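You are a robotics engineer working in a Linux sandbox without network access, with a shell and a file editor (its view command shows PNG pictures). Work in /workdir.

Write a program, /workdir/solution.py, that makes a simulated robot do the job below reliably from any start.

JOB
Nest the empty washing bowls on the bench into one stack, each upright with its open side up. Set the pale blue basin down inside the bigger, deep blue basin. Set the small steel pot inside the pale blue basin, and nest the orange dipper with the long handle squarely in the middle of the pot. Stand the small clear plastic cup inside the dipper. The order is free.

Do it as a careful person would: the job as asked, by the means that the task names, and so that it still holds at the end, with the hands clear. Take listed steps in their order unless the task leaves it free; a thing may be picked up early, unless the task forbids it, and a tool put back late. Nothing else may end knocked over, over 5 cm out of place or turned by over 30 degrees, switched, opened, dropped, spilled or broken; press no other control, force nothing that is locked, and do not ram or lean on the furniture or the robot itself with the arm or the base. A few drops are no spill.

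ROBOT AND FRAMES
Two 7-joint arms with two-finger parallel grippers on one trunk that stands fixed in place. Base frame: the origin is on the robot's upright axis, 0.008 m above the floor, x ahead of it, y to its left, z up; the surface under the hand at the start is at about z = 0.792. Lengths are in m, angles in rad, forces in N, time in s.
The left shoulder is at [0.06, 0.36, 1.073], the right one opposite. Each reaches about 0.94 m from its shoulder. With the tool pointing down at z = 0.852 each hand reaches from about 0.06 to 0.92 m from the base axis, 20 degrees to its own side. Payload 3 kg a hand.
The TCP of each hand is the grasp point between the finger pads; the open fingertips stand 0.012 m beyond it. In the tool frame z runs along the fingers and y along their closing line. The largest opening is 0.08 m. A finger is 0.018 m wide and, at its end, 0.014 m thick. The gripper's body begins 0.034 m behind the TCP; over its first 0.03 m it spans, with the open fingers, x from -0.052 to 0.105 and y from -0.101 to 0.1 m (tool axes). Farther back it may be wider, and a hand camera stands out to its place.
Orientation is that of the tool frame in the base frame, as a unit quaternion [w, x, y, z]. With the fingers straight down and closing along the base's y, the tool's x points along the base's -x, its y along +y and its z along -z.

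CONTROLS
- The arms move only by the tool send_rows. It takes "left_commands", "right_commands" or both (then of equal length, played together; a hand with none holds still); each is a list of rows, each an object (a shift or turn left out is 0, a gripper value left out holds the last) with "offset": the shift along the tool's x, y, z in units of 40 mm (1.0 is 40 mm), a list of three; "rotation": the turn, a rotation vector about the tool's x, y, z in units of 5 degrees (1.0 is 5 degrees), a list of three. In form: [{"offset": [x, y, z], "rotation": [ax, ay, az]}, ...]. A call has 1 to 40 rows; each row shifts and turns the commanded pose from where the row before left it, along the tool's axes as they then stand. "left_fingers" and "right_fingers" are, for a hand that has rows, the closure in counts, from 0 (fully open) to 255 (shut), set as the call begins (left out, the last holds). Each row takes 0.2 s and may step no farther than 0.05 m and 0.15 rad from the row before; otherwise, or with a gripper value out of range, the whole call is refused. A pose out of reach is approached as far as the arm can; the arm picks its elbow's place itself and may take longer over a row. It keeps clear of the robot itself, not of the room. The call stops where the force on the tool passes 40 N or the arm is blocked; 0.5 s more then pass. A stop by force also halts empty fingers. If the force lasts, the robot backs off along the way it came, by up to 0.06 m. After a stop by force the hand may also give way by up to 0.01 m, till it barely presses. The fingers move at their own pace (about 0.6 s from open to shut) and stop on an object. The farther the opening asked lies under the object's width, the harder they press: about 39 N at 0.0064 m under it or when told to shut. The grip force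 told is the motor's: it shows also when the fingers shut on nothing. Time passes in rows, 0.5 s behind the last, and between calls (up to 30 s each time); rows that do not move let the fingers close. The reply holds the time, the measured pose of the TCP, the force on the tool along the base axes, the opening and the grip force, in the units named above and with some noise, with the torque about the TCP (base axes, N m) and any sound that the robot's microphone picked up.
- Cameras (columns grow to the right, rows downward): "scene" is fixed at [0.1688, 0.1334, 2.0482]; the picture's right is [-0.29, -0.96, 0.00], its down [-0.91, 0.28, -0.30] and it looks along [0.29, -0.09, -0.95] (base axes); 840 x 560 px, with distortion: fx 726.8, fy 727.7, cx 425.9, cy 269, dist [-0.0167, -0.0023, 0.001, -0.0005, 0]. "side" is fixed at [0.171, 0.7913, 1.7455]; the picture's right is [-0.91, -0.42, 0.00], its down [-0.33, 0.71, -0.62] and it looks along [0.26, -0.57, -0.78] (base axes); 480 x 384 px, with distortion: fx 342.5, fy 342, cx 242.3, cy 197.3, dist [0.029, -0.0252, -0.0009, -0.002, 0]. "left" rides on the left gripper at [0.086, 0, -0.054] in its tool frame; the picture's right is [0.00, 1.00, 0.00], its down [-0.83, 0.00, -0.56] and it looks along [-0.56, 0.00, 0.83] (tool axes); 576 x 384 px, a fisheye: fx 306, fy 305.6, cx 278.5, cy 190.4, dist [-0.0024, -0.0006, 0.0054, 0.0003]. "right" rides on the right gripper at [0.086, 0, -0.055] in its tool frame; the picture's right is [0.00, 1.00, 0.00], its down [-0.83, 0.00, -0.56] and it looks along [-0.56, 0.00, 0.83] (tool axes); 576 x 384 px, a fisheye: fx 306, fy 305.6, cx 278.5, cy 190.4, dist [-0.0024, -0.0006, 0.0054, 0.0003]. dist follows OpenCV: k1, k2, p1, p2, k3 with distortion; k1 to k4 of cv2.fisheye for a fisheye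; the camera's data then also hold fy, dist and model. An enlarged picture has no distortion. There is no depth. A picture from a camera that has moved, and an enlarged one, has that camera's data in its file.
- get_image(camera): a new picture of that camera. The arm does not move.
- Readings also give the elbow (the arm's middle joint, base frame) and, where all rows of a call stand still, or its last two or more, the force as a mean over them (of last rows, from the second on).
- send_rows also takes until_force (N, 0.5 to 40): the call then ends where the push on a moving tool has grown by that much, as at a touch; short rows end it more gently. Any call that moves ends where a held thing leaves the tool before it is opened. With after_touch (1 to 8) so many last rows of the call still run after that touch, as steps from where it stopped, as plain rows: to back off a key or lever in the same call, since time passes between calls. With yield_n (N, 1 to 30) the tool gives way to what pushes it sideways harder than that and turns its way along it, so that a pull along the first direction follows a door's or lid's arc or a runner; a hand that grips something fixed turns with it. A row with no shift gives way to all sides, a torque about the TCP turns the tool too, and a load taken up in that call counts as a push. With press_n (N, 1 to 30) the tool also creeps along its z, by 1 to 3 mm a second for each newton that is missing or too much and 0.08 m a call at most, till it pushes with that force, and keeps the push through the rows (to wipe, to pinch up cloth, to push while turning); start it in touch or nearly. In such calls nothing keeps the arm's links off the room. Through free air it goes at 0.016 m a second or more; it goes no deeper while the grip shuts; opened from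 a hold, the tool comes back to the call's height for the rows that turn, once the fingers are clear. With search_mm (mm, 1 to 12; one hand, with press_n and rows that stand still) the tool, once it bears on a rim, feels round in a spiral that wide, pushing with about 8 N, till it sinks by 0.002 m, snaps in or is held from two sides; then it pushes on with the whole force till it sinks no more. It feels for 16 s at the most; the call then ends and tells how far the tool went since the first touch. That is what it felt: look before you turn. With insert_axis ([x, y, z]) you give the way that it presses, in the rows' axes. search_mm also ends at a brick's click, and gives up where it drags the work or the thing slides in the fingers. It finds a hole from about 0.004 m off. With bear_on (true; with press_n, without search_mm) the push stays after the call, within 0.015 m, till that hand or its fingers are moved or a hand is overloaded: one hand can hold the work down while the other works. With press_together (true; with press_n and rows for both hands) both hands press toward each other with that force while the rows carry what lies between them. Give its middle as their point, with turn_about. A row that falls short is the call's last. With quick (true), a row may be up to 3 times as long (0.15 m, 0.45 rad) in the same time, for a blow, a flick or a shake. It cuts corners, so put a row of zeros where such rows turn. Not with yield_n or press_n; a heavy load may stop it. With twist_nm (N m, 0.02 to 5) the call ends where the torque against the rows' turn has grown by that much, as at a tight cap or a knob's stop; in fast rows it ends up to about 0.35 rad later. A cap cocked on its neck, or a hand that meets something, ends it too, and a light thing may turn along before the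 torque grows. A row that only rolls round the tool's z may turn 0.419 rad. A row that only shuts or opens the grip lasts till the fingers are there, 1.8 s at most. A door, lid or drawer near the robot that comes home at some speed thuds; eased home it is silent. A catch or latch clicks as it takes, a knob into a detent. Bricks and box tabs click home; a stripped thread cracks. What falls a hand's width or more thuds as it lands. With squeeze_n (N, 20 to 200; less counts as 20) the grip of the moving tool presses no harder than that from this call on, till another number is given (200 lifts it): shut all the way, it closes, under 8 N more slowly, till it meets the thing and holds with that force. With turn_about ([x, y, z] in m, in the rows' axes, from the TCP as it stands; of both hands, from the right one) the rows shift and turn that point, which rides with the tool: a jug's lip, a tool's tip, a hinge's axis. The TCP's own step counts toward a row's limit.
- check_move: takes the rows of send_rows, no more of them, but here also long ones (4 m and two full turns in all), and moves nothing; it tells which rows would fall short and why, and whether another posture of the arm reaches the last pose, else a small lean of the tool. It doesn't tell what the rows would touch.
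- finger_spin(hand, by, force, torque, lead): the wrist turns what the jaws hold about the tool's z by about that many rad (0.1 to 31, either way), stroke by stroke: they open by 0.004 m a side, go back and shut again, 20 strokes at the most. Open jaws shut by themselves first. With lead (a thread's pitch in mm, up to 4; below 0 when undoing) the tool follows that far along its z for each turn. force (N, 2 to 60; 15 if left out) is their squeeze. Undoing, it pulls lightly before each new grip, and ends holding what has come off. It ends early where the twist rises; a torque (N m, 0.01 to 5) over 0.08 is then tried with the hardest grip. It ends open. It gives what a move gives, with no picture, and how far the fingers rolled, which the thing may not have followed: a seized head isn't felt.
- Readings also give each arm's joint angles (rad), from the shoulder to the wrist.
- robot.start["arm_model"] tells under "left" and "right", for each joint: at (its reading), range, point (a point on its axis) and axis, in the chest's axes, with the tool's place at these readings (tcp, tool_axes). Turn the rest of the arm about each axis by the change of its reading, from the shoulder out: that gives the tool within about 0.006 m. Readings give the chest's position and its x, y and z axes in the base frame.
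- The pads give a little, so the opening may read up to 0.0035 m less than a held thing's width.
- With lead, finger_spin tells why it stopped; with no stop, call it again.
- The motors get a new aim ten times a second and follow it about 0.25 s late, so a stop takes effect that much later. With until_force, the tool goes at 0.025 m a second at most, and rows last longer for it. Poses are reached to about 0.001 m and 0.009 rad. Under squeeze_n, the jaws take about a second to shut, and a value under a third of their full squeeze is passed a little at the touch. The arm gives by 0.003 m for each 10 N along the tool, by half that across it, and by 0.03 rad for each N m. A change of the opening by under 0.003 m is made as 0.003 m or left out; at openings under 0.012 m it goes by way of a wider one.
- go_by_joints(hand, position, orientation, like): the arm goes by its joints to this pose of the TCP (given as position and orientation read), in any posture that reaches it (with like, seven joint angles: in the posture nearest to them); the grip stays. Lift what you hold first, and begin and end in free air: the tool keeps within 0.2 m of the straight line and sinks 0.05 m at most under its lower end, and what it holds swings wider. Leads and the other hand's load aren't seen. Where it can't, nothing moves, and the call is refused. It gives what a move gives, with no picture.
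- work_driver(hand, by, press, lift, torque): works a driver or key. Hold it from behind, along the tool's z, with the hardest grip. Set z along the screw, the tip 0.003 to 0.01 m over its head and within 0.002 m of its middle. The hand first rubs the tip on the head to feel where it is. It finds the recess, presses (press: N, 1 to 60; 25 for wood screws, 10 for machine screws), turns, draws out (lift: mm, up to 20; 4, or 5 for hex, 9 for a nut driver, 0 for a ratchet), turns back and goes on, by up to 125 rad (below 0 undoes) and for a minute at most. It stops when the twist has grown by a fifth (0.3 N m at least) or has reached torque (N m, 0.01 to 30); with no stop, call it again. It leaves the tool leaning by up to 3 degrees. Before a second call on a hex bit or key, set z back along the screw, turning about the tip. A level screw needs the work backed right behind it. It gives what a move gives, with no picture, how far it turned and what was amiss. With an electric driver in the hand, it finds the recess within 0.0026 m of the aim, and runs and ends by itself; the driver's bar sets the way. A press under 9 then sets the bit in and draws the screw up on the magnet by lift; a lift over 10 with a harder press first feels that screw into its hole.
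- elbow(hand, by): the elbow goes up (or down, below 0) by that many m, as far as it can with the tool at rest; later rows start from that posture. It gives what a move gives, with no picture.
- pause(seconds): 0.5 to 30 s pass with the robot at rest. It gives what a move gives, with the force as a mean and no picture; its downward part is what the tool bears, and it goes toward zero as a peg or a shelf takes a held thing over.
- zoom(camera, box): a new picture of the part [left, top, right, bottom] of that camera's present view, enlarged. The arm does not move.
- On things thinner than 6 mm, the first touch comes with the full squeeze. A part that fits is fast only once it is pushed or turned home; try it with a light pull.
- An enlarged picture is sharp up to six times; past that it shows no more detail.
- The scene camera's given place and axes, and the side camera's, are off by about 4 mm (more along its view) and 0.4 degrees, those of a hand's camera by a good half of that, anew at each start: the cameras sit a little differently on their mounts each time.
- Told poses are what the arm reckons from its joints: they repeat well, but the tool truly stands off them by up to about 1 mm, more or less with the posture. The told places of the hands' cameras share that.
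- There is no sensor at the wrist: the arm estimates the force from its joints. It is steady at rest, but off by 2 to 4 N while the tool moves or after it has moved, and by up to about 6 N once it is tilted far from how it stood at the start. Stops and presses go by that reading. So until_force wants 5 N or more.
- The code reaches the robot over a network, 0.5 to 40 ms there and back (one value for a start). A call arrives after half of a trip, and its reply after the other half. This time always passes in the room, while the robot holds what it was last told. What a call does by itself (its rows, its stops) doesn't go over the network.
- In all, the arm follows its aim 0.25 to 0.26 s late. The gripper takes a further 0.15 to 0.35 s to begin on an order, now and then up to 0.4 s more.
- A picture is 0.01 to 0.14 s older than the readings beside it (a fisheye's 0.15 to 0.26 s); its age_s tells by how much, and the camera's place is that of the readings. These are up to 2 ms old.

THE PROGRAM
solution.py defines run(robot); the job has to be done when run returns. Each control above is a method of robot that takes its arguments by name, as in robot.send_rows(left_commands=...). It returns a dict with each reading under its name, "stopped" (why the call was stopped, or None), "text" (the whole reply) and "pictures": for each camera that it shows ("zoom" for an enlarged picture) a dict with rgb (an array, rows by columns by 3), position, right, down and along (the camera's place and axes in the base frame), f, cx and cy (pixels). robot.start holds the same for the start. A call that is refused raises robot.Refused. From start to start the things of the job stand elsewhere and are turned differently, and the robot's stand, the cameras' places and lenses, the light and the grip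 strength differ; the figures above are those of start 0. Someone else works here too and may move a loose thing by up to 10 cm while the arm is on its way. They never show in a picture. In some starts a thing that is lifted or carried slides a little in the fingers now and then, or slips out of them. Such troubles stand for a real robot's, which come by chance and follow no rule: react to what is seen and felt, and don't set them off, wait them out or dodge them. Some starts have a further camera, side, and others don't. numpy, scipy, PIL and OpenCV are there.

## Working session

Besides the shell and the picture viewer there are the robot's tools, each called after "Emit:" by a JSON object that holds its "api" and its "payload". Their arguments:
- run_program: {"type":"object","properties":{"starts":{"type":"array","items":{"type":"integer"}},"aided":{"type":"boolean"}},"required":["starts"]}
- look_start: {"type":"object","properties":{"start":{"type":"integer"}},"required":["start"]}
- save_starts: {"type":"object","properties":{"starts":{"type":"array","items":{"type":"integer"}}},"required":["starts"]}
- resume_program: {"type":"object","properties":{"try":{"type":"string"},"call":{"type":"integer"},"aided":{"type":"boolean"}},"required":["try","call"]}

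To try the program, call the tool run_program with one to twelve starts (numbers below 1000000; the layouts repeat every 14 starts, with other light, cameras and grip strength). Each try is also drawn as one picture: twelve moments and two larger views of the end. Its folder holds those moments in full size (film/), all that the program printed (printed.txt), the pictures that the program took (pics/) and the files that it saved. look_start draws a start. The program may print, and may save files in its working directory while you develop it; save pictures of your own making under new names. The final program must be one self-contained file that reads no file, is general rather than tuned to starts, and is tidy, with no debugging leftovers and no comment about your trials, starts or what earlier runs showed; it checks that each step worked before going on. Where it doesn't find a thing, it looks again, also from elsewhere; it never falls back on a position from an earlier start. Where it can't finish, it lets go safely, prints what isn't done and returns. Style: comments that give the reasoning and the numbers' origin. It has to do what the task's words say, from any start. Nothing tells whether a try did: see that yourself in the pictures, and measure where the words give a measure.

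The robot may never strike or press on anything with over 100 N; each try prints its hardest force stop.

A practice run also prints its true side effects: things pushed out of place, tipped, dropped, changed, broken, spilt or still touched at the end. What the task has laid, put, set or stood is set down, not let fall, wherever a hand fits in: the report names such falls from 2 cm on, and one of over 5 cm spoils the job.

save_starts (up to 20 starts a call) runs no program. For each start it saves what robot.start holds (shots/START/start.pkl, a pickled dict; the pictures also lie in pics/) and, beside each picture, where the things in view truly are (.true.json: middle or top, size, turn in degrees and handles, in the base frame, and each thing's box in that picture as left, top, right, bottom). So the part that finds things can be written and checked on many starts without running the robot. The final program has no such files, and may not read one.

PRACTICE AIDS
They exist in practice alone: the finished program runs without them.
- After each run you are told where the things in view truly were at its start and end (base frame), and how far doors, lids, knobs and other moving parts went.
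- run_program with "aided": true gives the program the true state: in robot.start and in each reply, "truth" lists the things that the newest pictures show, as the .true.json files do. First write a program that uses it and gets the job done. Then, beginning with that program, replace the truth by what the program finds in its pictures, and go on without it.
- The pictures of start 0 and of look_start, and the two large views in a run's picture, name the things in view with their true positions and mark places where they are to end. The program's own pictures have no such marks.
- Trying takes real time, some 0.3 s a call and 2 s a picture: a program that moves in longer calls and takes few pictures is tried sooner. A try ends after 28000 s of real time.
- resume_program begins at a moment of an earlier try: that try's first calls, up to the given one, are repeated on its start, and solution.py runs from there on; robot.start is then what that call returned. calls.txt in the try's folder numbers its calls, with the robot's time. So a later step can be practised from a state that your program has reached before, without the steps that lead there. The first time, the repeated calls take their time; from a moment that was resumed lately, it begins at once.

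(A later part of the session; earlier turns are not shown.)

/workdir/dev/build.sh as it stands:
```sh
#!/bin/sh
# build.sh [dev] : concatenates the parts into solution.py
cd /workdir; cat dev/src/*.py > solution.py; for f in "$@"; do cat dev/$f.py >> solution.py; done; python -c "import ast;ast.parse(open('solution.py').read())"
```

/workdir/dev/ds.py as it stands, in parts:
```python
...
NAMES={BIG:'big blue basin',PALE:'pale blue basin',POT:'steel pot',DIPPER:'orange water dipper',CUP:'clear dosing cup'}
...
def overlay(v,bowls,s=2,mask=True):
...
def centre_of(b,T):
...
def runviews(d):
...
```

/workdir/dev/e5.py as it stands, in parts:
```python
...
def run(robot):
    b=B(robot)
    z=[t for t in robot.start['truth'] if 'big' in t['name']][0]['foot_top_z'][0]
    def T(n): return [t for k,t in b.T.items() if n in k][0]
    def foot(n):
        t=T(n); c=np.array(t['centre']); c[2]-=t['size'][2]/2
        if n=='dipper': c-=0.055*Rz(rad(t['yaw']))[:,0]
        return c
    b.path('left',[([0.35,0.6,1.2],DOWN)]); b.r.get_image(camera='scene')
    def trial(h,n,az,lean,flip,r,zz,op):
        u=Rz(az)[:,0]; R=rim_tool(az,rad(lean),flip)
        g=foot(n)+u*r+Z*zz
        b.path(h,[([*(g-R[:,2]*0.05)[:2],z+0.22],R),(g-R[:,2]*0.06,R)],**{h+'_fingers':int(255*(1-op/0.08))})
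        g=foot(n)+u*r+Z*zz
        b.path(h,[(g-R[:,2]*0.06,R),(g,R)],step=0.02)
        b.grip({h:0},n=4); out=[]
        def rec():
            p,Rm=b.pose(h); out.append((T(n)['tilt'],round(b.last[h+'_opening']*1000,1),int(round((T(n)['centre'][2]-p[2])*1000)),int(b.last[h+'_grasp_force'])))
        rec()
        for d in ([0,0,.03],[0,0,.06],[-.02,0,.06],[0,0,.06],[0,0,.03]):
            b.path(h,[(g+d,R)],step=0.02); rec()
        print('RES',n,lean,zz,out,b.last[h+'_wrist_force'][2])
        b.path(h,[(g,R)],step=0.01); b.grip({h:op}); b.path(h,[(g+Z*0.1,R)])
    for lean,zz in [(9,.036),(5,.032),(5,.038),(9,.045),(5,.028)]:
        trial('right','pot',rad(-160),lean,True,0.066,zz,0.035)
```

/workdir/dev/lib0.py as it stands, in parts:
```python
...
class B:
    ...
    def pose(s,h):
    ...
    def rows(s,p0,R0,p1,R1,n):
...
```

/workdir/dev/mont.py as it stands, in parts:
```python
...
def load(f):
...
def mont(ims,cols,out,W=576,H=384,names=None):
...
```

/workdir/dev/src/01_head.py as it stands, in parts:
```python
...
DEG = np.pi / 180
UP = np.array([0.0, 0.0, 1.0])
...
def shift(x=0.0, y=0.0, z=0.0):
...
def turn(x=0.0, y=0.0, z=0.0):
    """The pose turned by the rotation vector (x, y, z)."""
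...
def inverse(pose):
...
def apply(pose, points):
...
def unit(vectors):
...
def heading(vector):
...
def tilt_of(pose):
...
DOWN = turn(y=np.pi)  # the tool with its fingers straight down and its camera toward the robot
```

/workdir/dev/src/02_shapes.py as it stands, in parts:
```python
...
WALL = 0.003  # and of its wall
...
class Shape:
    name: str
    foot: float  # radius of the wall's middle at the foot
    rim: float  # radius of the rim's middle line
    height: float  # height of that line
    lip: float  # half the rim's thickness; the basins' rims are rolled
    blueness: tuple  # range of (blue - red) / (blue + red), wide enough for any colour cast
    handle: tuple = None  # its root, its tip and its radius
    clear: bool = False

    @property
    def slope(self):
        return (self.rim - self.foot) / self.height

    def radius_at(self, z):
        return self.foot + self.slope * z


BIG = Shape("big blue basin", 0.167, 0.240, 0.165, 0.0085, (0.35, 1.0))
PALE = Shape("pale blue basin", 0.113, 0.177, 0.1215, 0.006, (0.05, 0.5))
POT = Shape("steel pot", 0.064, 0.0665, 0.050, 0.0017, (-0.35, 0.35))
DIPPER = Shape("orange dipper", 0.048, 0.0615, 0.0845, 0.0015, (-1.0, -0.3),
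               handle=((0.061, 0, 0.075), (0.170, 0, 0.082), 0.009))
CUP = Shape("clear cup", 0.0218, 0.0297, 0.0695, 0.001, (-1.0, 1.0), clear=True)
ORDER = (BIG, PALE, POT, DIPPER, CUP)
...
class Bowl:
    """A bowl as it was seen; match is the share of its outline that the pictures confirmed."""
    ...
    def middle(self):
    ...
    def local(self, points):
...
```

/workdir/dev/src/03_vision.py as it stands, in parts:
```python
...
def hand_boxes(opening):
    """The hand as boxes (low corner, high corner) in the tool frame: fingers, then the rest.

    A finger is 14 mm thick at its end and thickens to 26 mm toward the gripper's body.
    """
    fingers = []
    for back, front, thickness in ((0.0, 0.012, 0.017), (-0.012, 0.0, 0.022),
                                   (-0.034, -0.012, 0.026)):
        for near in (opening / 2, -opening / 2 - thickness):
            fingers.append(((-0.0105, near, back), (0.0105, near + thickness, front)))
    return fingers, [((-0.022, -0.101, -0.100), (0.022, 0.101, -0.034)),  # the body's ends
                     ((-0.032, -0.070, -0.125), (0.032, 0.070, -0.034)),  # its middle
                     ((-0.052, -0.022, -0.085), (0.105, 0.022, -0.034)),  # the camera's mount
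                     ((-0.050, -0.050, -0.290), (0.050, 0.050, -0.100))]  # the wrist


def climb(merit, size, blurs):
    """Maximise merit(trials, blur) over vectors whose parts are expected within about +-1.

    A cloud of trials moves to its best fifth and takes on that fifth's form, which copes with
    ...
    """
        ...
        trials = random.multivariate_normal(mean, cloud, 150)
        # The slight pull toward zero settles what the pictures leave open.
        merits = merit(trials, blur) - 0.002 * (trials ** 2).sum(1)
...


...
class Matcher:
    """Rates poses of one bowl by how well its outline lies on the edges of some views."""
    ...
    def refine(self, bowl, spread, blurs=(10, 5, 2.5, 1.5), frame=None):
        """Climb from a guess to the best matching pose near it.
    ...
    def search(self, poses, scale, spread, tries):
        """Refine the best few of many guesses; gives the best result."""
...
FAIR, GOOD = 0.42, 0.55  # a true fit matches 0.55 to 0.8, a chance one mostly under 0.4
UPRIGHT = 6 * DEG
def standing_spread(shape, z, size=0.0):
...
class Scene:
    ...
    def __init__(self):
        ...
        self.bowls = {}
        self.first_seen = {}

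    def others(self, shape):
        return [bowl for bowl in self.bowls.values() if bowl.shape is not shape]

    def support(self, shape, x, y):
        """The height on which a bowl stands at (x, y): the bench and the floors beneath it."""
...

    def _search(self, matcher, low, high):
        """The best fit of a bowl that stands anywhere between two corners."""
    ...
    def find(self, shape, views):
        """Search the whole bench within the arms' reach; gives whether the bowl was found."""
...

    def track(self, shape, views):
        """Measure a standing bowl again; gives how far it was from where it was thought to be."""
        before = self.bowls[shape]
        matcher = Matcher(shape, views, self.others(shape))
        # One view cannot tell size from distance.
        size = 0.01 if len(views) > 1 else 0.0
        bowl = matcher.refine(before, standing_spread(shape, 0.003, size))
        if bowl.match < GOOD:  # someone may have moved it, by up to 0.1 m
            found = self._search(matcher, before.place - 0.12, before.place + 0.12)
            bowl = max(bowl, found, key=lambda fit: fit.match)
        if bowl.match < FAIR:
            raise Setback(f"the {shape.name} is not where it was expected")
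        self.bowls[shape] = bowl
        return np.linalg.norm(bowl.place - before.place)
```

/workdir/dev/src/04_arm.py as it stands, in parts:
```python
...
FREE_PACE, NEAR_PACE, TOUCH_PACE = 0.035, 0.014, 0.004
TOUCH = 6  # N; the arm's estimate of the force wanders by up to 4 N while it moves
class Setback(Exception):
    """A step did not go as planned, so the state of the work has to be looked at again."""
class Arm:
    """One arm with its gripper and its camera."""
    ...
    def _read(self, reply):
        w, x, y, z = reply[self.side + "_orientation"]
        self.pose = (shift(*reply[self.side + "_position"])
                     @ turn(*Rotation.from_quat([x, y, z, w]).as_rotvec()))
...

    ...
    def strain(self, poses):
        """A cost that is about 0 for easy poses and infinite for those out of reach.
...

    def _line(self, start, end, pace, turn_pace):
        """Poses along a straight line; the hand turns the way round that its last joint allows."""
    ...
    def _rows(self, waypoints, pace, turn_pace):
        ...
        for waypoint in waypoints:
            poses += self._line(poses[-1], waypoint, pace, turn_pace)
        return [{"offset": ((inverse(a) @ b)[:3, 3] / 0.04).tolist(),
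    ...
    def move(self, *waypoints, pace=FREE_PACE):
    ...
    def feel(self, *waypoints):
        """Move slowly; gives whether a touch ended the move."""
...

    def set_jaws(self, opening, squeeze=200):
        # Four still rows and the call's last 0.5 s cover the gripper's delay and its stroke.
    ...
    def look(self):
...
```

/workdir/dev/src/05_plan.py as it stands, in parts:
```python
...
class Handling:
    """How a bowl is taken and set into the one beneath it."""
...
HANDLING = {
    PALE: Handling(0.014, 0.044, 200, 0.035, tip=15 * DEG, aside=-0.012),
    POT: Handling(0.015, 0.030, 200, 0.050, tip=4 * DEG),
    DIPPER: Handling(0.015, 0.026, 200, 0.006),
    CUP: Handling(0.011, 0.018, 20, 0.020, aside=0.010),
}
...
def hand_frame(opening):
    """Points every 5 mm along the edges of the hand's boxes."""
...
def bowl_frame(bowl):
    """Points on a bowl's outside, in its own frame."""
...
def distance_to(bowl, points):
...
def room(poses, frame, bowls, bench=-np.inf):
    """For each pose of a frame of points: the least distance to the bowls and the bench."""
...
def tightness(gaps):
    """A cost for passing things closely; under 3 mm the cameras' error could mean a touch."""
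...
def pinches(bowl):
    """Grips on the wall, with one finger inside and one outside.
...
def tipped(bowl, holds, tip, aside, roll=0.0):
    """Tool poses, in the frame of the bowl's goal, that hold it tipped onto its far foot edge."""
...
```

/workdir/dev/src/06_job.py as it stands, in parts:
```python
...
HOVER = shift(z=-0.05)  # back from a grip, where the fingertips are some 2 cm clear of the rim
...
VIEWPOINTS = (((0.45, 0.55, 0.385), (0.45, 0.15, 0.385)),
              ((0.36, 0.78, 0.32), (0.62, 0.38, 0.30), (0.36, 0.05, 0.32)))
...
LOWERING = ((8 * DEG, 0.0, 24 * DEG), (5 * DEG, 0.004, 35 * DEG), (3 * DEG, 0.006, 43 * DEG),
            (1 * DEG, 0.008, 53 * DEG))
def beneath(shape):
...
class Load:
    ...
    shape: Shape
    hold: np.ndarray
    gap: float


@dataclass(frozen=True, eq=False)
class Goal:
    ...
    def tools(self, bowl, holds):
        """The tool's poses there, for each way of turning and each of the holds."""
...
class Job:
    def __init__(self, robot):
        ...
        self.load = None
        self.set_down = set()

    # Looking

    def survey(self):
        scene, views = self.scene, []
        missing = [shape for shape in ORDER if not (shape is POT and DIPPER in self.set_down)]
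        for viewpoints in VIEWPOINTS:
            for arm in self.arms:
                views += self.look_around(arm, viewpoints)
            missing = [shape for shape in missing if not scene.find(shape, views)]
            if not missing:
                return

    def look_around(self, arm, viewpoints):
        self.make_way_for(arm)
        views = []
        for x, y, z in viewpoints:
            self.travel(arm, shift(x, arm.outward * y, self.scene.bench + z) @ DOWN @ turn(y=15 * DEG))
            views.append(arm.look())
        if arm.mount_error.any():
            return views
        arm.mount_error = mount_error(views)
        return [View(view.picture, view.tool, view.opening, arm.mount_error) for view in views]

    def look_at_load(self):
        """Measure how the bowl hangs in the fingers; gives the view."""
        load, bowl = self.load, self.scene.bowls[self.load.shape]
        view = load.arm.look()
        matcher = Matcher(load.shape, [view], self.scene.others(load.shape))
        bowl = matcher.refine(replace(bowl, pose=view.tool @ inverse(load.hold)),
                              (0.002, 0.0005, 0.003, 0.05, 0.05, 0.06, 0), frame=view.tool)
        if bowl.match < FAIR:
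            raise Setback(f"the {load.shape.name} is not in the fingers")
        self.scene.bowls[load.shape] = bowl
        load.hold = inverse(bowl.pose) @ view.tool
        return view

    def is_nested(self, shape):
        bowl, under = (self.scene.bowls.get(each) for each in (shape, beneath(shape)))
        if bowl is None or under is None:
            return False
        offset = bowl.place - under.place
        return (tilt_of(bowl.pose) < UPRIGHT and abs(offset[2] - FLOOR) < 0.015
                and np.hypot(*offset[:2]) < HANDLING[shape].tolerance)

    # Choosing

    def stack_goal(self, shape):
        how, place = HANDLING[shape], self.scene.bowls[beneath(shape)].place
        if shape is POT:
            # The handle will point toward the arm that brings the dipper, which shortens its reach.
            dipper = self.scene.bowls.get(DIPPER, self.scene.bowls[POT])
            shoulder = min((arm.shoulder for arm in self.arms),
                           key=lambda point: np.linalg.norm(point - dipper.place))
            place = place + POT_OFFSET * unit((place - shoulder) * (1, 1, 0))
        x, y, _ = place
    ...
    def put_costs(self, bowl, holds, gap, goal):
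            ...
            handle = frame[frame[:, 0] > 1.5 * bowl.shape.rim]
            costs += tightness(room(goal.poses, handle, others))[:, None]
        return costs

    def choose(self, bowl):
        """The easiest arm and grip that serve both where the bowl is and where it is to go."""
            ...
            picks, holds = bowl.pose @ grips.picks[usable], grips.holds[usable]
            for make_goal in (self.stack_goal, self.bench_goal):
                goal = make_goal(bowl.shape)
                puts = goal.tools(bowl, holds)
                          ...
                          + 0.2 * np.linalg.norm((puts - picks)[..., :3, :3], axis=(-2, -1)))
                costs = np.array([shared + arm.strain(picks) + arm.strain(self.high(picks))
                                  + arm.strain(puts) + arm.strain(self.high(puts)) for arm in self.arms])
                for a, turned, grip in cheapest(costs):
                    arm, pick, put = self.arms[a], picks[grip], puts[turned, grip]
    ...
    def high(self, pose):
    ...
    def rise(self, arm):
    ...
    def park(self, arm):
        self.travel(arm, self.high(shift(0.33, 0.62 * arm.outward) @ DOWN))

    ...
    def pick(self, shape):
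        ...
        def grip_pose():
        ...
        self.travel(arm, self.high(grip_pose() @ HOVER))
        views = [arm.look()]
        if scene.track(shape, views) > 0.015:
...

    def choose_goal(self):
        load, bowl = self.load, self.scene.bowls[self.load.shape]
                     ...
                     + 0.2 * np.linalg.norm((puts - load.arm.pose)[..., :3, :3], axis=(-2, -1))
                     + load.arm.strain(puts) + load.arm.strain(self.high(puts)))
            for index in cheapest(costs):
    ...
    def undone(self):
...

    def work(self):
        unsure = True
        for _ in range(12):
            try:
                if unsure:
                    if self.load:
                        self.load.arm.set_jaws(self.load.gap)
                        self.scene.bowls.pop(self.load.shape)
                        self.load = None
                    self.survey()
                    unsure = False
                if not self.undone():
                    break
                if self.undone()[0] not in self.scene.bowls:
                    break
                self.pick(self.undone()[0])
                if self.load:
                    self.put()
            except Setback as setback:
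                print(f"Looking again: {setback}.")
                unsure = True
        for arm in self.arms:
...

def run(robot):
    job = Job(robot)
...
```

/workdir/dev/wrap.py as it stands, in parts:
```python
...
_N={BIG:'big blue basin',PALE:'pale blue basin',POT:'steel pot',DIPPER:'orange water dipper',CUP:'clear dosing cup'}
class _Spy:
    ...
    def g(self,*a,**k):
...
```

```bash
cd /workdir/dev && cat > holds.py <<'E'
import sys,glob,re
for d in sorted(sum((glob.glob('/workdir/runs/'+a+'*') for a in sys.argv[1:]),[])):
    out=[];t0=None;name=''
    for l in open(d+'/log.txt'):
        m=re.match(r'#(\d+) t([\d.]+) (\w) ',l)
        if 'track' in l and t0 is None and 'SETBACK' not in l: name=l.split()[1][:3]
        if not m: continue
        t=float(m[2])
        if "fingers': 255" in l and t0 is None: t0=t
        elif t0 is not None and 'left the tool' in l:
            z=re.search(r'\[([^\]]*)\] F',l)[1].split()[2]; out.append(f'{name} {t-t0:.0f} LOST#{m[1]}@z{z}'); t0=None
        elif t0 is not None and "fingers'" in l and "fingers': 255" not in l: out.append(f'{name} {t-t0:.0f}'); t0=None
    print(d[14:],' | '.join(out))
E
python holds.py 009 010 011; cat > lg.sh <<'E'
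#!/bin/sh
# lg.sh RUN FROM TO
awk -v a="$2" -v b="$3" '/^#/{n=substr($1,2)+0} n>=a&&n<=b' /workdir/runs/$1/log.txt | grep -v " pic " | sed "s/'squeeze_n'/sq/; s/'until_force'/uf/; s/'left_fingers'/f/; s/'right_fingers'/f/; s/the force on the tool changed.*/TOUCH/; s/  */ /g" | cut -c1-160
E
chmod +x lg.sh; ./lg.sh 011_start3 22 26;  ./lg.sh 011_start6 11 33
```

```text
009_start2 pal 9
010_start2 pal 22 | ste 17 | ora 5 LOST#66@z1.052
011_start0 pal 21 | ste 18 | ora 20 | cle 22 | cle 4 LOST#106@z1.027
011_start1 pal 23 | ste 4 LOST#45@z0.991 | ste 19 | ora 18 | ora 20 | cle 22 | cle 8 LOST#153@z1.013 | cle 18 | cle 5 LOST#196@z1.067
011_start3 pal 12
011_start4 pal 22 | ste 17 | ora 22 | cle 22 | cle 17 | cle 18 | cle 18 | cle 18 | cle 18 | cle 18 | cle 17
011_start5 pal 1 LOST#20@z0.949 | pal 22 | ste 17 | ora 20 | cle 21 | cle 18 | cle 18 | cle 18 | cle 18 | cle 17 | cle 18
011_start6 pal 22
011_start7 pal 22 | ste 18 | ora 20 | cle 22 | cle 9 LOST#111@z0.96 | cle 18 | cle 18 | cle 18 | cle 17 | cle 12 LOST#219@z0.944
011_start8 pal 21 | ste 17 | ora 18 | ora 4 LOST#85@z1.04
#22 check every row is in reach
#23 t56.7 l n16 [0.691 0.022 1.114] F [-1.2, 1.0, -2.3] op 0.0041 44.0 
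#24 t60.8 l n18 [0.569 0.534 1.114] F [0.1, 1.2, -4.0] op 0.0039 44.0 
 look_at_load pale b at [0.526 0.366 1. ] tilt 0.3 s 0.986 m 0.59 | err [ 12. -15.1 -1.5] truetilt 3 tcp r,z 0.1733 0.1143 (0.2s)
 search big bl at [0.523 0.369 0.794] tilt 0.0 s 0.997 m 0.36 | err [-2.7 0.2 3.6] truetilt 0 (0.2s)
 track SETBACK the big blue basin is not where it was expected
Looking again: the big blue basin is not where it was expected.
#26 t63.1 l n4 {sq: 200, f: 115} [0.569 0.534 1.114] F [0.2, 1.8, -1.3] op 0.0439 0.1 thud
#11 check every row is in reach
 choose right az 150 z [ 0.4 -0.23 -0.88] x [-0.5 -0.87 -0. ] (1.7s)
#12 t29.6 r n4 {sq: 200, f: 115} [ 0.45 -0.151 1.186] F [1.0, 1.0, -1.5] op 0.0439 0.1 
#13 t32.9 r n14 [ 0.452 -0.082 1.086] F [-0.1, 0.7, -1.0] op 0.0439 0.0 
 track pale b at [ 0.617 -0.18 0.81 ] tilt 0.0 s 0.999 m 0.72 | err [-1.7 -2.6 3.3] truetilt 0 (0.1s)
#15 t35.8 r n11 [ 0.451 -0.083 0.962] F [-0.3, 0.1, -1.3] op 0.0439 0.1 
 track pale b at [ 0.617 -0.18 0.808] tilt 0.0 s 1.006 m 0.75 | err [-1.6 -3.1 1.7] truetilt 0 (0.2s)
#17 t39.4 r n14 {uf: 6} [ 0.47 -0.096 0.915] F [-0.3, -0.2, -0.9] op 0.0439 0.1 
#18 t41.5 r n4 {sq: 200, f: 255} [ 0.47 -0.095 0.916] F [-0.6, 0.4, 0.6] op 0.0034 39.3 
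#19 t43.0 r n5 [ 0.47 -0.095 0.946] F [-1.0, -0.8, -2.9] op 0.0033 38.9 
 look_at_load pale b at [ 0.614 -0.186 0.836] tilt 1.6 s 1.006 m 0.52 | err [ 1.9 -13.8 -2.6] truetilt 1 tcp r,z 0.1705 0.1105 (0.2s)
#21 check every row is in reach
#22 t46.8 r n15 [ 0.47 -0.096 1.122] F [0.0, 0.1, -4.2] op 0.0033 38.6 
#23 t50.1 r n13 [0.39 0.246 1.123] F [0.5, -0.4, -3.2] op 0.0033 39.4 
 look_at_load pale b at [0.548 0.295 1.01 ] tilt 3.0 s 1.006 m 0.57 | err [ 6.8 -4.4 -5.6] truetilt 2 tcp r,z 0.1684 0.1085 (0.2s)
 search big bl at [0.557 0.292 0.81 ] tilt 0.0 s 1.002 m 0.56 | err [1. 1.8 3.6] truetilt 0 (0.1s)
 track big bl at [0.557 0.292 0.81 ] tilt 0.0 s 1.002 m 0.56 | err [1. 1.8 3.6] truetilt 0 (0.2s)
#25 t53.8 r n13 [0.419 0.256 1.018] F [-0.1, -0.9, -3.6] op 0.0033 38.9 
 look_at_load pale b at [0.553 0.287 0.875] tilt 13.4 s 1.006 m 0.59 | err [ 7.5 -5.3 -0.5] truetilt 13 tcp r,z 0.1674 0.1075 (0.2s)
#27 t56.9 r n12 {uf: 6} [0.421 0.256 0.979] F [-0.6, -0.5, 0.1] op 0.0034 39.0 
#28 t58.2 r n4 {sq: 20, f: 255} [0.42 0.256 0.978] F [-1.0, -0.2, -0.4] op 0.0034 20.2 
#29 t62.0 r n16 [0.407 0.253 0.927] F [1.0, 0.2, 6.9] op 0.0316 22.0 
#30 t63.3 r n4 {sq: 200, f: 115} [0.404 0.25 0.921] F [0.8, 1.0, -2.2] op 0.0437 0.1 
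#31 t66.2 r n14 [0.403 0.25 1.07 ] F [-0.3, -0.1, -1.3] op 0.0437 0.0 
Looking again: the right hand did not arrive: it fell short.
#32 t67.1 r n4 [0.402 0.248 1.076] F [0.7, 0.1, -2.2] op 0.0437 0.0 
#33 t73.5 r n27 [ 0.326 -0.62 1.087] F [0.4, 0.0, -1.1] op 0.0437 0.0 
```

```bash
cd /workdir/dev && cat >> ds.py <<'E'

class FakeRobot:
    class Refused(Exception): pass
    def __init__(s): s.start=pickle.load(open('/workdir/shots/0/start.pkl','rb'))
    def check_move(s,**k): return {'text':'ok'}
def fakejob(bowls,bench):
    j=Job(FakeRobot()); j.scene.bench=bench; j.scene.bowls={b.shape:b for b in bowls}; j.scene.first_seen=dict(j.scene.bowls); j.make_way_for=lambda a:None; return j
E
cat > t9.py <<'E'
from ds import *
np.set_printoptions(suppress=True,linewidth=200)
B=[Bowl(BIG,shift(.58,.26,.8)),Bowl(PALE,shift(.58,.26,.804)),Bowl(POT,shift(.606,.26,.808)),Bowl(DIPPER,shift(.606,.26,.812)@turn(z=np.pi)),Bowl(CUP,shift(.45,.7,.8))]
j=fakejob(B,.8)
for k,sh in enumerate(ORDER):
    if k==0: continue
    b=B[k]; g=pinches(b); i=np.where((g.costs==0)&(np.abs(heading(g.holds[:,:3,3])-30*DEG)<.01))[0][:1]
    goal=j.stack_goal(sh); T=goal.tools(b,g.holds[i]); F=hand_frame(g.gap)
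    for o in B[:k]:
        r=room(T,F,[o])[:,0]; w=r.argmax(); d=distance_to(o,apply(T[w,0],F))
        print(sh.name,'vs',o.name,np.round(r*1000).astype(int),F[d.argmin()])
    if sh.handle:
        f=bowl_frame(b); print('handle',np.round(room(goal.poses,f[f[:,0]>.09],B[:k])*1000,1))
E
python t9.py; grep -h "track orange" ../runs/011_start{0,1,4,5,7}/log.txt | cut -c1-120 | awk 'NR%3==0' | head -20
```

```text
    track orange at [0.576 0.291 0.804] tilt 0.0 s 0.997 m 0.78 | err [-0.6  0.7  0.4] truetilt 0 (0.2s)
    track orange at [ 0.546 -0.243  0.803] tilt 0.0 s 1.000 m 0.78 | err [ 0.1 -0.4  0.7] truetilt 0 (0.1s)
    track orange at [0.761 0.21  0.813] tilt 0.0 s 1.004 m 0.79 | err [ 0.2 -0.2 -0.8] truetilt 0 (0.2s)
    track orange at [0.622 0.279 0.804] tilt 0.0 s 1.000 m 0.82 | err [ 1.4  1.1 -0.8] truetilt 0 (0.2s)
    track orange at [ 0.41  -0.347  0.811] tilt 0.0 s 0.991 m 0.74 | err [ 0.5 -1.6  2.8] truetilt 0 (0.3s)
    track orange at [ 0.423 -0.41   0.806] tilt 0.0 s 0.990 m 0.73 | err [-0.  -2.8  3.9] truetilt 0 (0.3s)Traceback (most recent call last):
  File "/workdir/dev/t9.py", line 11, in <module>
    print(sh.name,'vs',o.name,np.round(r*1000).astype(int),F[d.argmin()])
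                       ^^^^^^
AttributeError: 'Bowl' object has no attribute 'name'
```

```bash
cd /workdir/dev && sed -i 's/o\.name/o.shape.name/' t9.py && python t9.py; ./lg.sh 011_start4 76 100
```

```text
pale blue basin vs big blue basin [16 16 16 16 16 16 16 16 16 16 16 16 16 16 16 16 16 16 16 16 16 16 16 16] [-0.022       0.09607317 -0.034     ]
steel pot vs big blue basin [16 19 24 30 35 35 35 35 35 35 35 35 35 35 35 33 27 22 18 15 13 12 12 13] [-0.0105 -0.032   0.012 ]
steel pot vs pale blue basin [-4 -9 -9 -3 -1 -1  3  8 12 14 13 10  6  1 -1 -1 -6 -6 -6 -2 -1 -1 -1 -1] [-0.022  0.101 -0.034]
orange dipper vs big blue basin [18 20 24 29 35 41 47 53 58 61 61 61 58 53 47 41 35 29 24 20 18 16 16 16] [-0.0105  0.03    0.012 ]
orange dipper vs pale blue basin [-1  0 -4 -7 -7 -1  3  9 14 17 19 17 14  9  3 -1 -7 -7 -4  0 -1 -1  0 -1] [ 0.022  0.101 -0.034]
orange dipper vs steel pot [8 8 8 8 8 8 8 8 8 8 8 8 8 8 8 8 8 8 8 8 8 8 8 8] [0.0021 0.013  0.012 ]
handle [-1.3 -1.3 -1.3 -1.5 -1.2 -1.1 -1.4 -1.5 -1.3  1.1  5.2  7.9  8.8  7.9  5.2  1.1 -1.3 -1.5 -1.4 -1.1 -1.2 -1.5 -1.3 -1.3]
clear cup vs big blue basin [54 56 56 56 56 56 56 56 56 56 56 56 56 56 56 56 56 56 56 56 54 53 53 53] [-0.0105  0.026   0.012 ]
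clear cup vs pale blue basin [10 12 15 20 25 31 37 43 48 52 52 46 40 34 30 26 24 20 15 12 10  9  9  9] [-0.0105  0.026   0.012 ]
clear cup vs steel pot [18 18 18 18 18 18 18 18 18 18 18 18 18 18 18 18 18 18 18 18 18 18 18 18] [-0.0105  0.031   0.    ]
clear cup vs orange dipper [ 2  2  2  2  2  2  2  2  2 -2 -3 -2  2  2  2  2  2  2  2  2  2  2  2  2] [ 0.0105  0.035  -0.012 ]
#76 check every row is in reach
 choose left az 45 z [-0.08 -0.08 -0.99] x [-0.71 0.71 -0. ] (1.9s)
#77 t162.7 l n4 {sq: 200, f: 198} [0.332 0.621 1.074] F [-0.5, 1.0, -2.3] op 0.0175 0.0 
#78 t165.1 l n9 [0.514 0.745 1.076] F [-0.8, -0.3, -2.5] op 0.0175 0.1 
 track clear at [0.487 0.721 0.789] tilt 0.0 s 1.005 m 0.71 | err [-1.6 -1.2 -3.8] truetilt 0 (0.1s)
#80 t168.8 l n15 [0.512 0.745 0.898] F [-0.7, 0.8, -3.2] op 0.0175 0.1 
 track clear at [0.488 0.722 0.791] tilt 0.0 s 1.004 m 0.69 | err [-0.6 -0.4 -1.6] truetilt 0 (0.2s)
#82 t172.4 l n14 {uf: 6} [0.509 0.742 0.851] F [-2.6, -0.9, -2.6] op 0.0175 0.1 
#83 t174.5 l n4 {sq: 20, f: 255} [0.508 0.742 0.851] F [-3.1, -0.2, -2.1] op 0.0042 23.0 
#84 t176.0 l n5 [0.508 0.742 0.88 ] F [-1.9, -1.1, -2.3] op 0.0042 23.2 
 look_at_load clear at [0.49 0.722 0.822] tilt 0.9 s 1.004 m 0.61 | err [-0.2 -0.5 -0.2] truetilt 0 tcp r,z 0.0276 0.0581 (0.2s)
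#86 check every row is in reach
#87 t179.8 l n15 [0.508 0.742 1.058] F [-1.9, -2.7, -2.2] op 0.0038 22.6 
#88 t185.8 l n27 [ 0.507 -0.112 1.058] F [-1.0, 0.0, -4.3] op 0.0038 23.0 
 look_at_load clear at [ 0.489 -0.132 1. ] tilt 1.2 s 1.004 m 0.56 | err [ 0.2 0.2 -0.4] truetilt 1 tcp r,z 0.0271 0.0587 (0.2s)
#90 t188.7 l n11 [ 0.511 -0.113 0.954] F [0.9, -0.7, -3.5] op 0.0038 22.9 
 look_at_load clear at [ 0.492 -0.133 0.895] tilt 0.6 s 1.004 m 0.62 | err [ 1.3 0.3 -0.6] truetilt 0 tcp r,z 0.0267 0.0587 (0.2s)
#92 t195.3 l n29 {uf: 6} [ 0.51 -0.115 0.851] F [-1.0, -0.3, -3.0] op 0.0042 18.8 STOP stopped in row 29 (left hand): TOUCH
#93 t196.7 l n4 {sq: 200, f: 198} [ 0.51 -0.115 0.851] F [-1.0, -0.3, -3.4] op 0.0182 0.0 
#94 t201.0 l n19 [ 0.508 -0.115 1.076] F [-0.4, -0.1, -3.3] op 0.0182 0.1 
 track clear at [ 0.489 -0.134 0.794] tilt 0.0 s 1.004 m 0.80 | err [-0.5 0.4 0.6] truetilt 0 (0.2s)
#96 t208.5 l n24 [0.327 0.62 1.076] F [0.0, -0.1, -1.4] op 0.0182 0.0 
#97 check every row is in reach
 choose right az -15 z [-0.11 0.03 -0.99] x [-0.26 -0.97 -0. ] (2.0s)
#98 t210.3 r n4 {sq: 200, f: 198} [ 0.334 -0.621 1.078] F [1.2, -1.0, -0.5] op 0.0175 0.1 
#99 t214.2 r n17 [ 0.523 -0.142 1.076] F [0.2, -0.5, -0.9] op 0.0175 0.0 
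 track clear at [ 0.49 -0.134 0.794] tilt 0.0 s 1.004 m 0.75 | err [-0.2 0. 1.2] truetilt 0 (0.1s)
```

```bash
cd /workdir/dev && cat > t10.py <<'E'
from ds import *
import re
np.set_printoptions(suppress=True,linewidth=200)
items=[]
for d in sorted(glob.glob('/workdir/runs/01[01]_*')):
    V=runviews(d); n=0
    for l in open(d+'/log.txt'):
        if ' pic ' in l: n=int(l.split()[0][1:])
        if 'look_at_load pale' in l: items.append(V[n])
def guess(v,sh):
    g=pinches(Bowl(sh,np.eye(4))); H=g.holds[(g.costs==0)&(np.abs(heading(g.holds[:,:3,3]))<.01)]
    return min((Bowl(sh,v.tool@inverse(h)) for h in H),key=lambda b:np.linalg.norm(b.middle-v.truth[NAMES[sh]]['centre']))
orig=Matcher.rate
for name,count,spread,blurs in [('base',48,(0.002,0.0005,0.003,0.05,0.05,0.06,0),(10,5,2.5,1.5)),('144',144,(0.002,0.0005,0.003,0.05,0.05,0.06,0),(10,5,2.5,1.5)),
     ('wide',48,(0.002,0.0005,0.003,0.03,0.03,0.1,0),(10,5,2.5,1.5)),('stiff',96,(0,0,0.002,0.02,0.005,0.1,0),(10,5,2.5,1.5))]:
    Matcher.rate=lambda s,p,sc,b,c=count:orig(s,p,sc,b,c)
    E=[]
    for v in items:
        r=Matcher(PALE,[v]).refine(guess(v,PALE),spread,blurs,frame=v.tool)
        e=centre_of(r,v.truth)-v.truth[NAMES[PALE]]['centre']; u=unit((r.middle-v.tool[:3,3])*[1,1,0])
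        E.append([e@u*1000,e@v.tool[:3,0]*1000,e[2]*1000,tilt_of(r.pose)/DEG-v.truth[NAMES[PALE]]['tilt'],r.match])
    E=np.array(E); print(name,len(E),E.mean(0).round(2),E.std(0).round(2),np.abs(E).max(0).round(1),E[:,4].min().round(2))
E
python t10.py
```

```text
base 26 [7.38 0.78 0.21 0.29 0.59] [1.94 6.14 1.84 0.88 0.05] [11.7 14.4  3.4  1.9  0.7] 0.5
144 26 [6.97 0.42 0.39 0.31 0.59] [1.8  5.7  2.59 0.75 0.04] [11.1 14.6  6.3  1.4  0.7] 0.5
wide 26 [ 7.53  0.66 -0.14  0.28  0.6 ] [2.16 5.96 2.2  1.01 0.05] [11.6 15.3  5.2  2.2  0.7] 0.5
stiff 26 [7.55 1.81 0.19 0.26 0.58] [1.52 6.33 2.04 0.89 0.05] [10.2 14.8  3.9  1.6  0.7] 0.49
```

```bash
cd /workdir/dev && python - <<'E'
s=open('src/02_shapes.py').read()
s=s.replace('''        return (self.rim - self.foot) / self.height''','''        """The rim is flush with the wall's inside."""
        return (self.rim - self.lip + WALL / 2 - self.foot) / self.height''')
s=s.replace('0.113, 0.177, 0.1215, 0.006','0.113, 0.1765, 0.121, 0.007')
open('src/02_shapes.py','w').write(s)
E
python t10.py; cat >> t10.py <<'E'
print(E.round(1).T)
k=np.argsort(-np.abs(E[:,1]))[:4]
mont([overlay(items[i],[Matcher(PALE,[items[i]]).refine(guess(items[i],PALE),spread,blurs,frame=items[i].tool)]) for i in k],2,'/workdir/pics/v.png',800,533)
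E
python t10.py | tail -5
```

```text
base 26 [ 1.94 -0.41  2.04  0.14  0.65] [1.99 4.03 2.   0.77 0.05] [ 5.2 11.3  6.6  1.8  0.7] 0.5
144 26 [ 2.1  -0.46  2.08  0.2   0.65] [1.89 4.02 1.79 0.59 0.05] [ 5.4 17.1  7.3  1.3  0.7] 0.47
wide 26 [ 2.13 -0.42  1.98  0.26  0.65] [2.13 4.41 1.9  0.67 0.05] [ 6.8 11.2  6.4  1.6  0.7] 0.51
stiff 26 [ 2.73 -0.8   1.67  0.13  0.63] [1.62 4.67 1.73 0.61 0.05] [ 5.3 15.9  5.1  1.2  0.7] 0.49
[[  5.2   4.7   4.9   2.1   1.5  -0.    2.8   2.6   0.8   5.2   3.3   0.8   1.3   0.2   1.5   2.1   2.3   2.5   2.5   3.8   5.3   5.3   4.1   3.1   1.1   2.1]
 [ -1.3  -8.1  -1.1   0.4   0.7  -2.2  -1.6  -2.1 -11.1 -15.9  -3.2   2.3   0.1   0.1   1.8   2.1   2.6   5.    3.1   3.6  -4.1  -2.    1.9   3.9   1.9   2.3]
 [ -0.3   0.8  -1.7   2.    2.2   5.1   1.    1.4   2.9   1.2   1.8   3.2   2.5   4.1   4.5   3.1   4.    1.8   1.8   0.8   0.3  -0.3  -1.6  -0.3   2.5   0.7]
 [  0.5   0.2   0.2   0.7   0.8   1.   -0.1  -0.2   1.   -1.   -0.8   0.1  -0.5   0.9   0.7  -0.5   0.4   0.5  -1.2   0.2  -0.2  -0.1   0.6  -0.7   0.4   0.6]
 [  0.7   0.6   0.6   0.6   0.7   0.6   0.6   0.6   0.5   0.5   0.7   0.6   0.6   0.6   0.6   0.7   0.6   0.6   0.7   0.6   0.6   0.7   0.7   0.6   0.7   0.6]]
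```

View /workdir/pics/v.png

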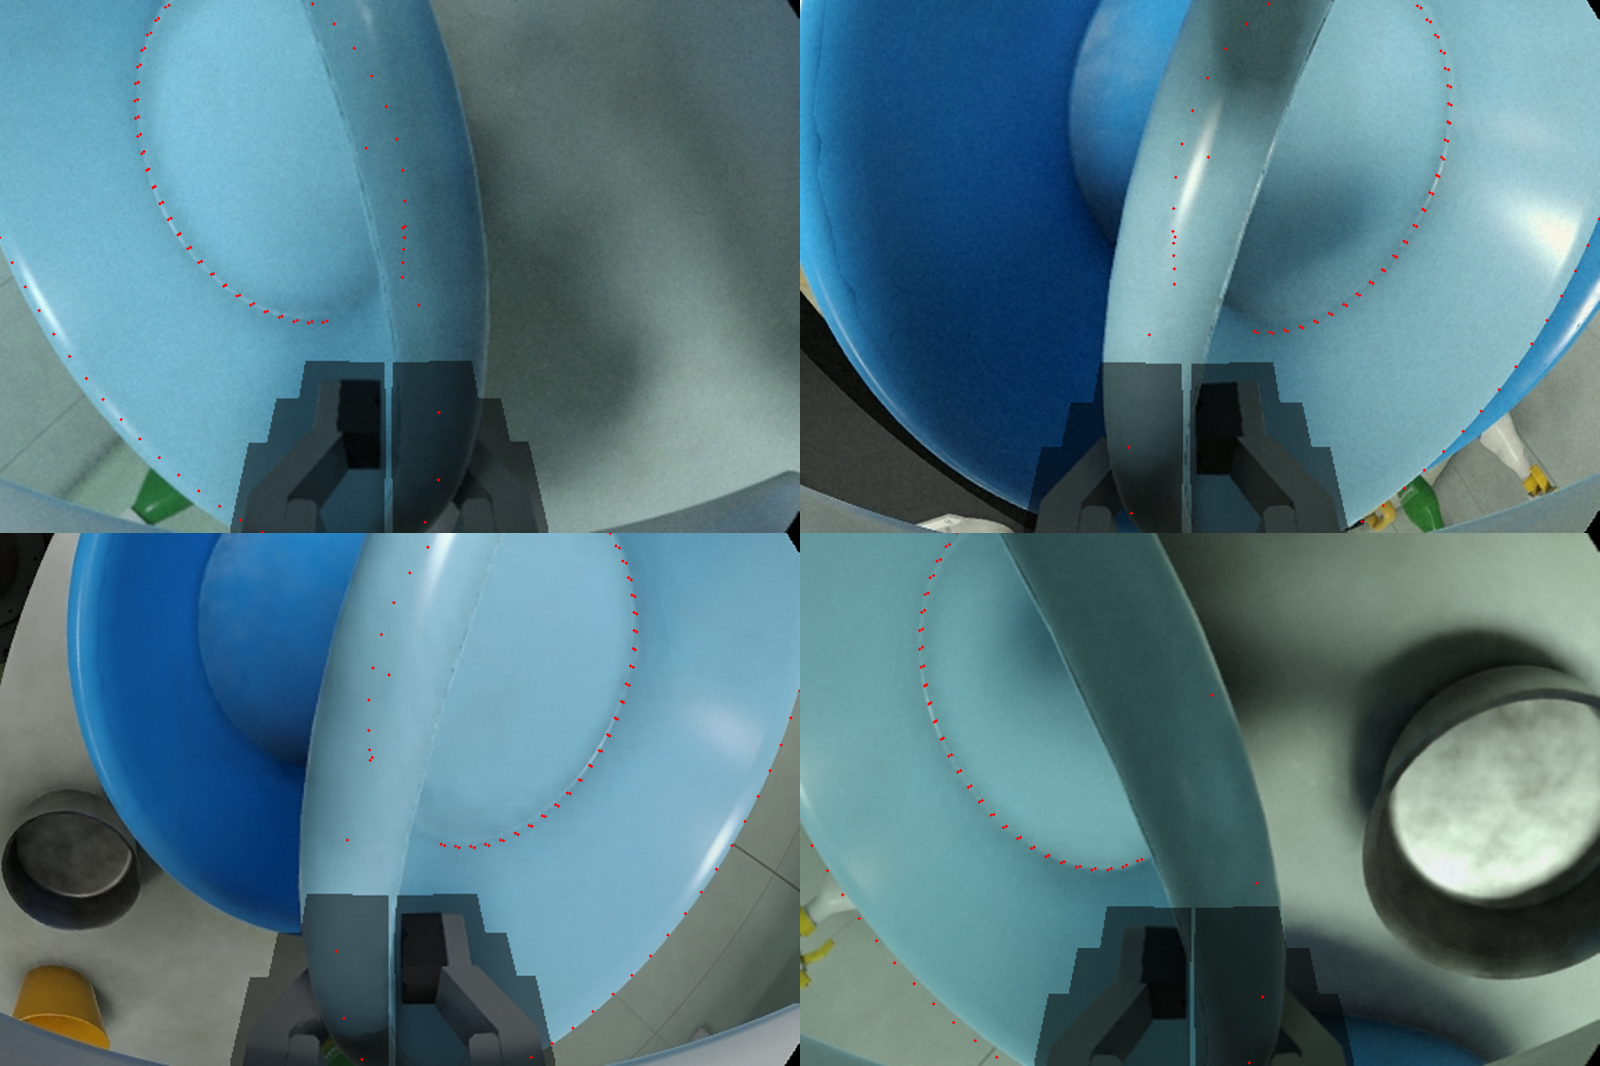

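```bash
cd /workdir/dev && python - <<'E'
s=open('src/03_vision.py').read()
s=s.replace('''((0.0, 0.012, 0.017), (-0.012, 0.0, 0.022),
                                   (-0.034, -0.012, 0.026))''','''((0.0, 0.012, 0.017), (-0.018, 0.0, 0.023),
                                   (-0.034, -0.018, 0.026))''')
a=s.index('    def track(')
s=s[:a]+'''    def track(self, shape, views):
        """Measure a resting bowl again; gives whether the views showed it."""
        before = self.bowls[shape]
        matcher = Matcher(shape, views, self.others(shape))
        # One view cannot tell size from distance.
        bowl = matcher.refine(before, standing_spread(shape, 0.003, 0.01 * (len(views) > 1)))
        if bowl.match < GOOD:  # someone may have moved it, by up to 0.1 m
            found = self._search(matcher, before.place - 0.12, before.place + 0.12)
            if found.match > max(bowl.match + 0.1, GOOD):
                bowl = found
        if bowl.match > FAIR:
            self.bowls[shape] = bowl
        return bowl.match > FAIR


'''
open('src/03_vision.py','w').write(s)
s=open('src/05_plan.py').read()
s=s.replace('Handling(0.011, 0.018, 20, 0.020, aside=0.010)','Handling(0.011, 0.016, 20, 0.020, aside=0.011)')
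open('src/05_plan.py','w').write(s)
s=open('src/04_arm.py').read()
s=s.replace('def _line(self, start, end, pace, turn_pace):','def line(self, start, end, pace=FREE_PACE, turn_pace=0.14):').replace('self._line(','self.line(')
s=s.replace('''    def set_jaws(''','''    @property
    def holds_something(self):
        """For shut jaws: empty they read 0, on the thinnest wall nearly 3 mm."""
        return self.opening > 0.001

    def set_jaws(''')
s=s.replace('''        self.pose = (shift(''','''        self.pose = (shift(''')
open('src/04_arm.py','w').write(s)

s=open('src/06_job.py').read()
s=s.replace('''    hold: np.ndarray
    gap: float
''','''    hold: np.ndarray
    gap: float
    for_stack: bool = True
    tries: int = 0
''')
a=s.index('    def survey('); b=s.index('    def look_around(')
s=s[:a]+'''    def survey(self):
        scene, views, missing = self.scene, [], ORDER
        for viewpoints in VIEWPOINTS:
            for arm in self.arms:
                views += self.look_around(arm, viewpoints)
            missing = [shape for shape in missing if not self.locate(shape, views)]
            if not missing:
                break
        self.unsure = False

    def locate(self, shape, views):
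        if shape in self.set_down:
            self.scene.track(shape, views)  # covered by the next bowl, it may not show
            return True
        return self.scene.find(shape, views)

'''+s[b:]
s=s.replace('''        self.set_down = set()
''','''        self.set_down = set()
        self.unsure = True
''')
a=s.index('    def look_at_load('); b=s.index('    def is_nested(')
s=s[:a]+'''    def look_at_load(self):
        """Measure how the bowl hangs in the fingers; gives the view and whether it has slid."""
        load = self.load
        view = load.arm.look()
        guess = replace(self.scene.bowls[load.shape], pose=view.tool @ inverse(load.hold))
        matcher = Matcher(load.shape, [view], self.scene.others(load.shape))
        bowl = matcher.refine(guess, (0.002, 0.0005, 0.003, 0.05, 0.05, 0.06, 0), frame=view.tool)
        if bowl.match < FAIR:
            bowl, load.for_stack = guess, False
        self.scene.bowls[load.shape] = bowl
        load.hold = inverse(bowl.pose) @ view.tool
        return view, bowl is guess or bowl.pose[:3, 2] @ guess.pose[:3, 2] < np.cos(UPRIGHT)

'''+s[b:]
s=s.replace('''            costs += tightness(room(goal.poses, handle, others))[:, None]
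''','''            gaps = np.minimum(room(goal.poses, handle, others), 0.02)
            costs += ((gaps.max() - gaps[:, None]) / 0.0015) ** 2
''')
s=s.replace('''                costs = np.array([shared + arm.strain(picks) + arm.strain(self.high(picks))
                                  + arm.strain(puts) + arm.strain(self.high(puts)) for arm in self.arms])
''','''                costs = np.array([shared + arm.strain(picks) + arm.strain(self.high(picks))
                                  + self.put_strain(arm, bowl, holds, goal) for arm in self.arms])
''')
s=s.replace('''                     + load.arm.strain(puts) + load.arm.strain(self.high(puts)))''','''                     + self.put_strain(load.arm, bowl, load.hold[None], goal))''')
s=s.replace('''    def choose(self''','''    def put_strain(self, arm, bowl, holds, goal):
        puts = goal.tools(bowl, holds)
        last = puts
        if goal.in_stack and bowl.shape is PALE:
            last = goal.poses[:, None] @ tipped(bowl, holds, *LOWERING[-1])
        return arm.strain(puts) + arm.strain(self.high(last))

    def choose(self''')
s=s.replace('''        for make_goal in (self.stack_goal, self.bench_goal):
            goal = make_goal(load.shape)''','''        for make_goal in (self.stack_goal, self.bench_goal)[not load.for_stack:]:
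            goal = make_goal(load.shape)''')
s=s.replace('''shift(0.33, 0.62 * arm.outward) @ DOWN))''','''shift(0.33, 0.62 * arm.outward) @ turn(z=-45 * DEG * arm.outward) @ DOWN))''')
a=s.index('        views = [arm.look()]'); b=s.index('    def choose_goal(')
s=s[:a]+'''        views = []
        for next_pose in (HOVER, None):
            before = grip_pose()
            views.append(arm.look())
            if not scene.track(shape, views):
                raise Setback(f"the {shape.name} is not where it was")
            if np.linalg.norm((grip_pose() - before)[:3, 3]) > 0.015:
                raise Setback(f"the {shape.name} has been moved")
            arm.move(grip_pose() @ HOVER, pace=NEAR_PACE)
        if arm.feel(grip_pose()):
            raise Setback(f"the hand met something on its way to the {shape.name}")
        self.set_down.discard(shape)
        self.load = load
        arm.set_jaws(0, HANDLING[shape].squeeze)
        arm.move(shift(*self.way_out(scene.bowls[shape])) @ arm.pose, pace=NEAR_PACE)

    def way_out(self, bowl):
        """The first short lift, which also draws a bowl out from under the big basin's rim."""
        big = self.scene.bowls[BIG]
        x, y, z = big.local(bowl.middle[None])[0]
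        points = big.local(apply(bowl.pose, bowl_frame(bowl)))
        overlap = BIG.rim + BIG.lip + 0.012 - np.hypot(points[:, 0], points[:, 1]).min()
        outside = np.hypot(x, y) > BIG.radius_at(z)
        return 0.03 * UP + outside * max(overlap, 0) * unit((bowl.middle - big.place) * (1, 1, 0))

    def carry(self, end):
        """Take the load to above the end pose, no higher than it takes to clear every rim."""
        scene, load = self.scene, self.load
        poses = np.array([load.arm.pose] + load.arm.line(load.arm.pose, end))
        frame = np.concatenate([apply(inverse(load.hold), bowl_frame(scene.bowls[load.shape])),
                                hand_frame(load.arm.opening)])
        points = apply(poses, frame)
        ground = scene.bench + 0.06
        for other in scene.others(load.shape):
            outline = apply(other.pose, bowl_frame(other)) - other.middle
            beside = (np.linalg.norm((points - other.middle)[..., :2], axis=-1)
                      - np.linalg.norm(outline[:, :2], axis=1).max())
            top = other.middle[2] + outline[:, 2].max()
            ground = np.maximum(ground, top + 0.035 - 1.5 * np.maximum(beside - 0.04, 0))
        load.arm.move(*(shift(z=(ground - points[..., 2]).max(1)) @ poses))

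    def put(self):
        scene, load = self.scene, self.load
        arm, shape = load.arm, load.shape
        if not arm.holds_something:
            self.load = None
            scene.lose(shape, arm.pose @ inverse(load.hold))
            raise Setback(f"the {shape.name} is not in the fingers")
        load.tries += 1
        load.for_stack &= load.tries <= 3
        self.look_at_load()
        make_goal, turned = self.choose_goal()
        goal = make_goal(shape)
        self.carry(goal.poses[turned] @ load.hold)
        for _ in range(2):
            view, slid = self.look_at_load()
            if slid and goal.in_stack:
                raise Setback(f"the {shape.name} has slid in the fingers")
            if goal.in_stack:
                scene.track(beneath(shape), [view])
            goal = make_goal(shape)
            end = goal.tools(scene.bowls[shape], load.hold[None])[turned, 0]
            arm.move(shift(z=0.06) @ end, pace=NEAR_PACE)
        arm.feel(shift(z=-0.008) @ end)
        if arm.pose[2, 3] > end[2, 3] + 0.012 and goal.in_stack:
            raise Setback(f"the {shape.name} met something on its way down")
        bowl = replace(scene.bowls[shape], pose=goal.poses[turned])
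        if goal.in_stack and shape is PALE:
            arm.set_jaws(0, 20)
            arm.move(*(bowl.pose @ tipped(bowl, load.hold, *stage) for stage in LOWERING), pace=0.006)
        arm.set_jaws(load.gap)
        self.load = None
        scene.bowls[shape] = bowl
        if goal.in_stack:
            self.set_down.add(shape)
        self.rise(arm)
        if not scene.track(shape, [arm.look()]):
            self.set_down.discard(shape)
            raise Setback(f"the {shape.name} is not where it was put")

'''+s[b:]
a=s.index('    def work('); b=s.index('def run(')
s=s[:a]+'''    def work(self):
        for _ in range(24):
            try:
                if self.load:
                    self.put()
                elif self.unsure:
                    self.survey()
                elif self.undone() and self.undone()[0] in self.scene.bowls:
                    self.pick(self.undone()[0])
                else:
                    break
            except Setback as setback:
                print(f"Looking again: {setback}.")
                self.unsure = True
                if "no grip" in str(setback):
                    break
        for arm in self.arms:
            self.park(arm)


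'''+s[b:]
open('src/06_job.py','w').write(s)
s=open('src/03_vision.py').read()
s=s.replace('''    def support(self''','''    def lose(self, shape, pose):
        self.bowls.pop(shape, None)
        self.lost_at[shape] = pose[:3, 3]

    def support(self''').replace('''        self.first_seen = {}
''','''        self.first_seen = {}
        self.lost_at = {}
''')
open('src/03_vision.py','w').write(s)
E
cat > drop.py <<'E'


# ---- development only: imitates a slip at a random row while a chosen thing is carried ----
import zlib
_DROP=dict(shapes=(DIPPER,CUP,CUP,POT,PALE),done=False,rows=0)
_send0=Arm._send; _init0=Job.__init__
def _init(self,robot):
    _init0(self,robot); _DROP['job']=self
    g=np.random.default_rng(zlib.crc32(robot.start['pictures']['left']['rgb'].tobytes()))
    _DROP['shape']=_DROP['shapes'][g.integers(len(_DROP['shapes']))]; _DROP['share']=g.uniform(0.35,1.3)
Job.__init__=_init
_carry0=Job.carry
def _carry(self,end):
    if self.load.shape is _DROP['shape'] and not _DROP['done']: _DROP['armed']=_DROP['share']
    _carry0(self,end)
Job.carry=_carry
def _send(self,rows,**k):
    if _DROP.get('armed') is None: return _send0(self,rows,**k)
    if _DROP['armed']>1: _DROP['armed']=(_DROP['armed']-1)*3; return _send0(self,rows,**k)
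    n=max(1,int(_DROP['armed']*(len(rows)-2))); _DROP['armed']=None; _DROP['done']=True
    _send0(self,rows[:n],**k); print('Looking FORCED DROP',_DROP['shape'].name,round(_DROP['share'],2))
    self.set_jaws(self.opening+0.014)
    if _DROP['shape'] is PALE: self.set_jaws(0.026)
    self.set_jaws(0)
    t=_spy.T; return 'forced: the held thing left the tool'
Arm._send=_send
_survey0=Job.survey
def _survey(self):
    _survey0(self)
    if _DROP['done'] and not _DROP.get('told'):
        _DROP['told']=True; t=_spy.T[_N[_DROP['shape']]]; b=_spy.T[_N[BIG]]
        print('Looking LANDED',t['centre'],'tilt',t['tilt'],'from big',round(float(np.hypot(*np.subtract(t['centre'],b['centre'])[:2])),3),'up',round(t['centre'][2]-b['foot_top_z'][0],3))
Job.survey=_survey
E
./build.sh wrap
```

```text
(no output)
```

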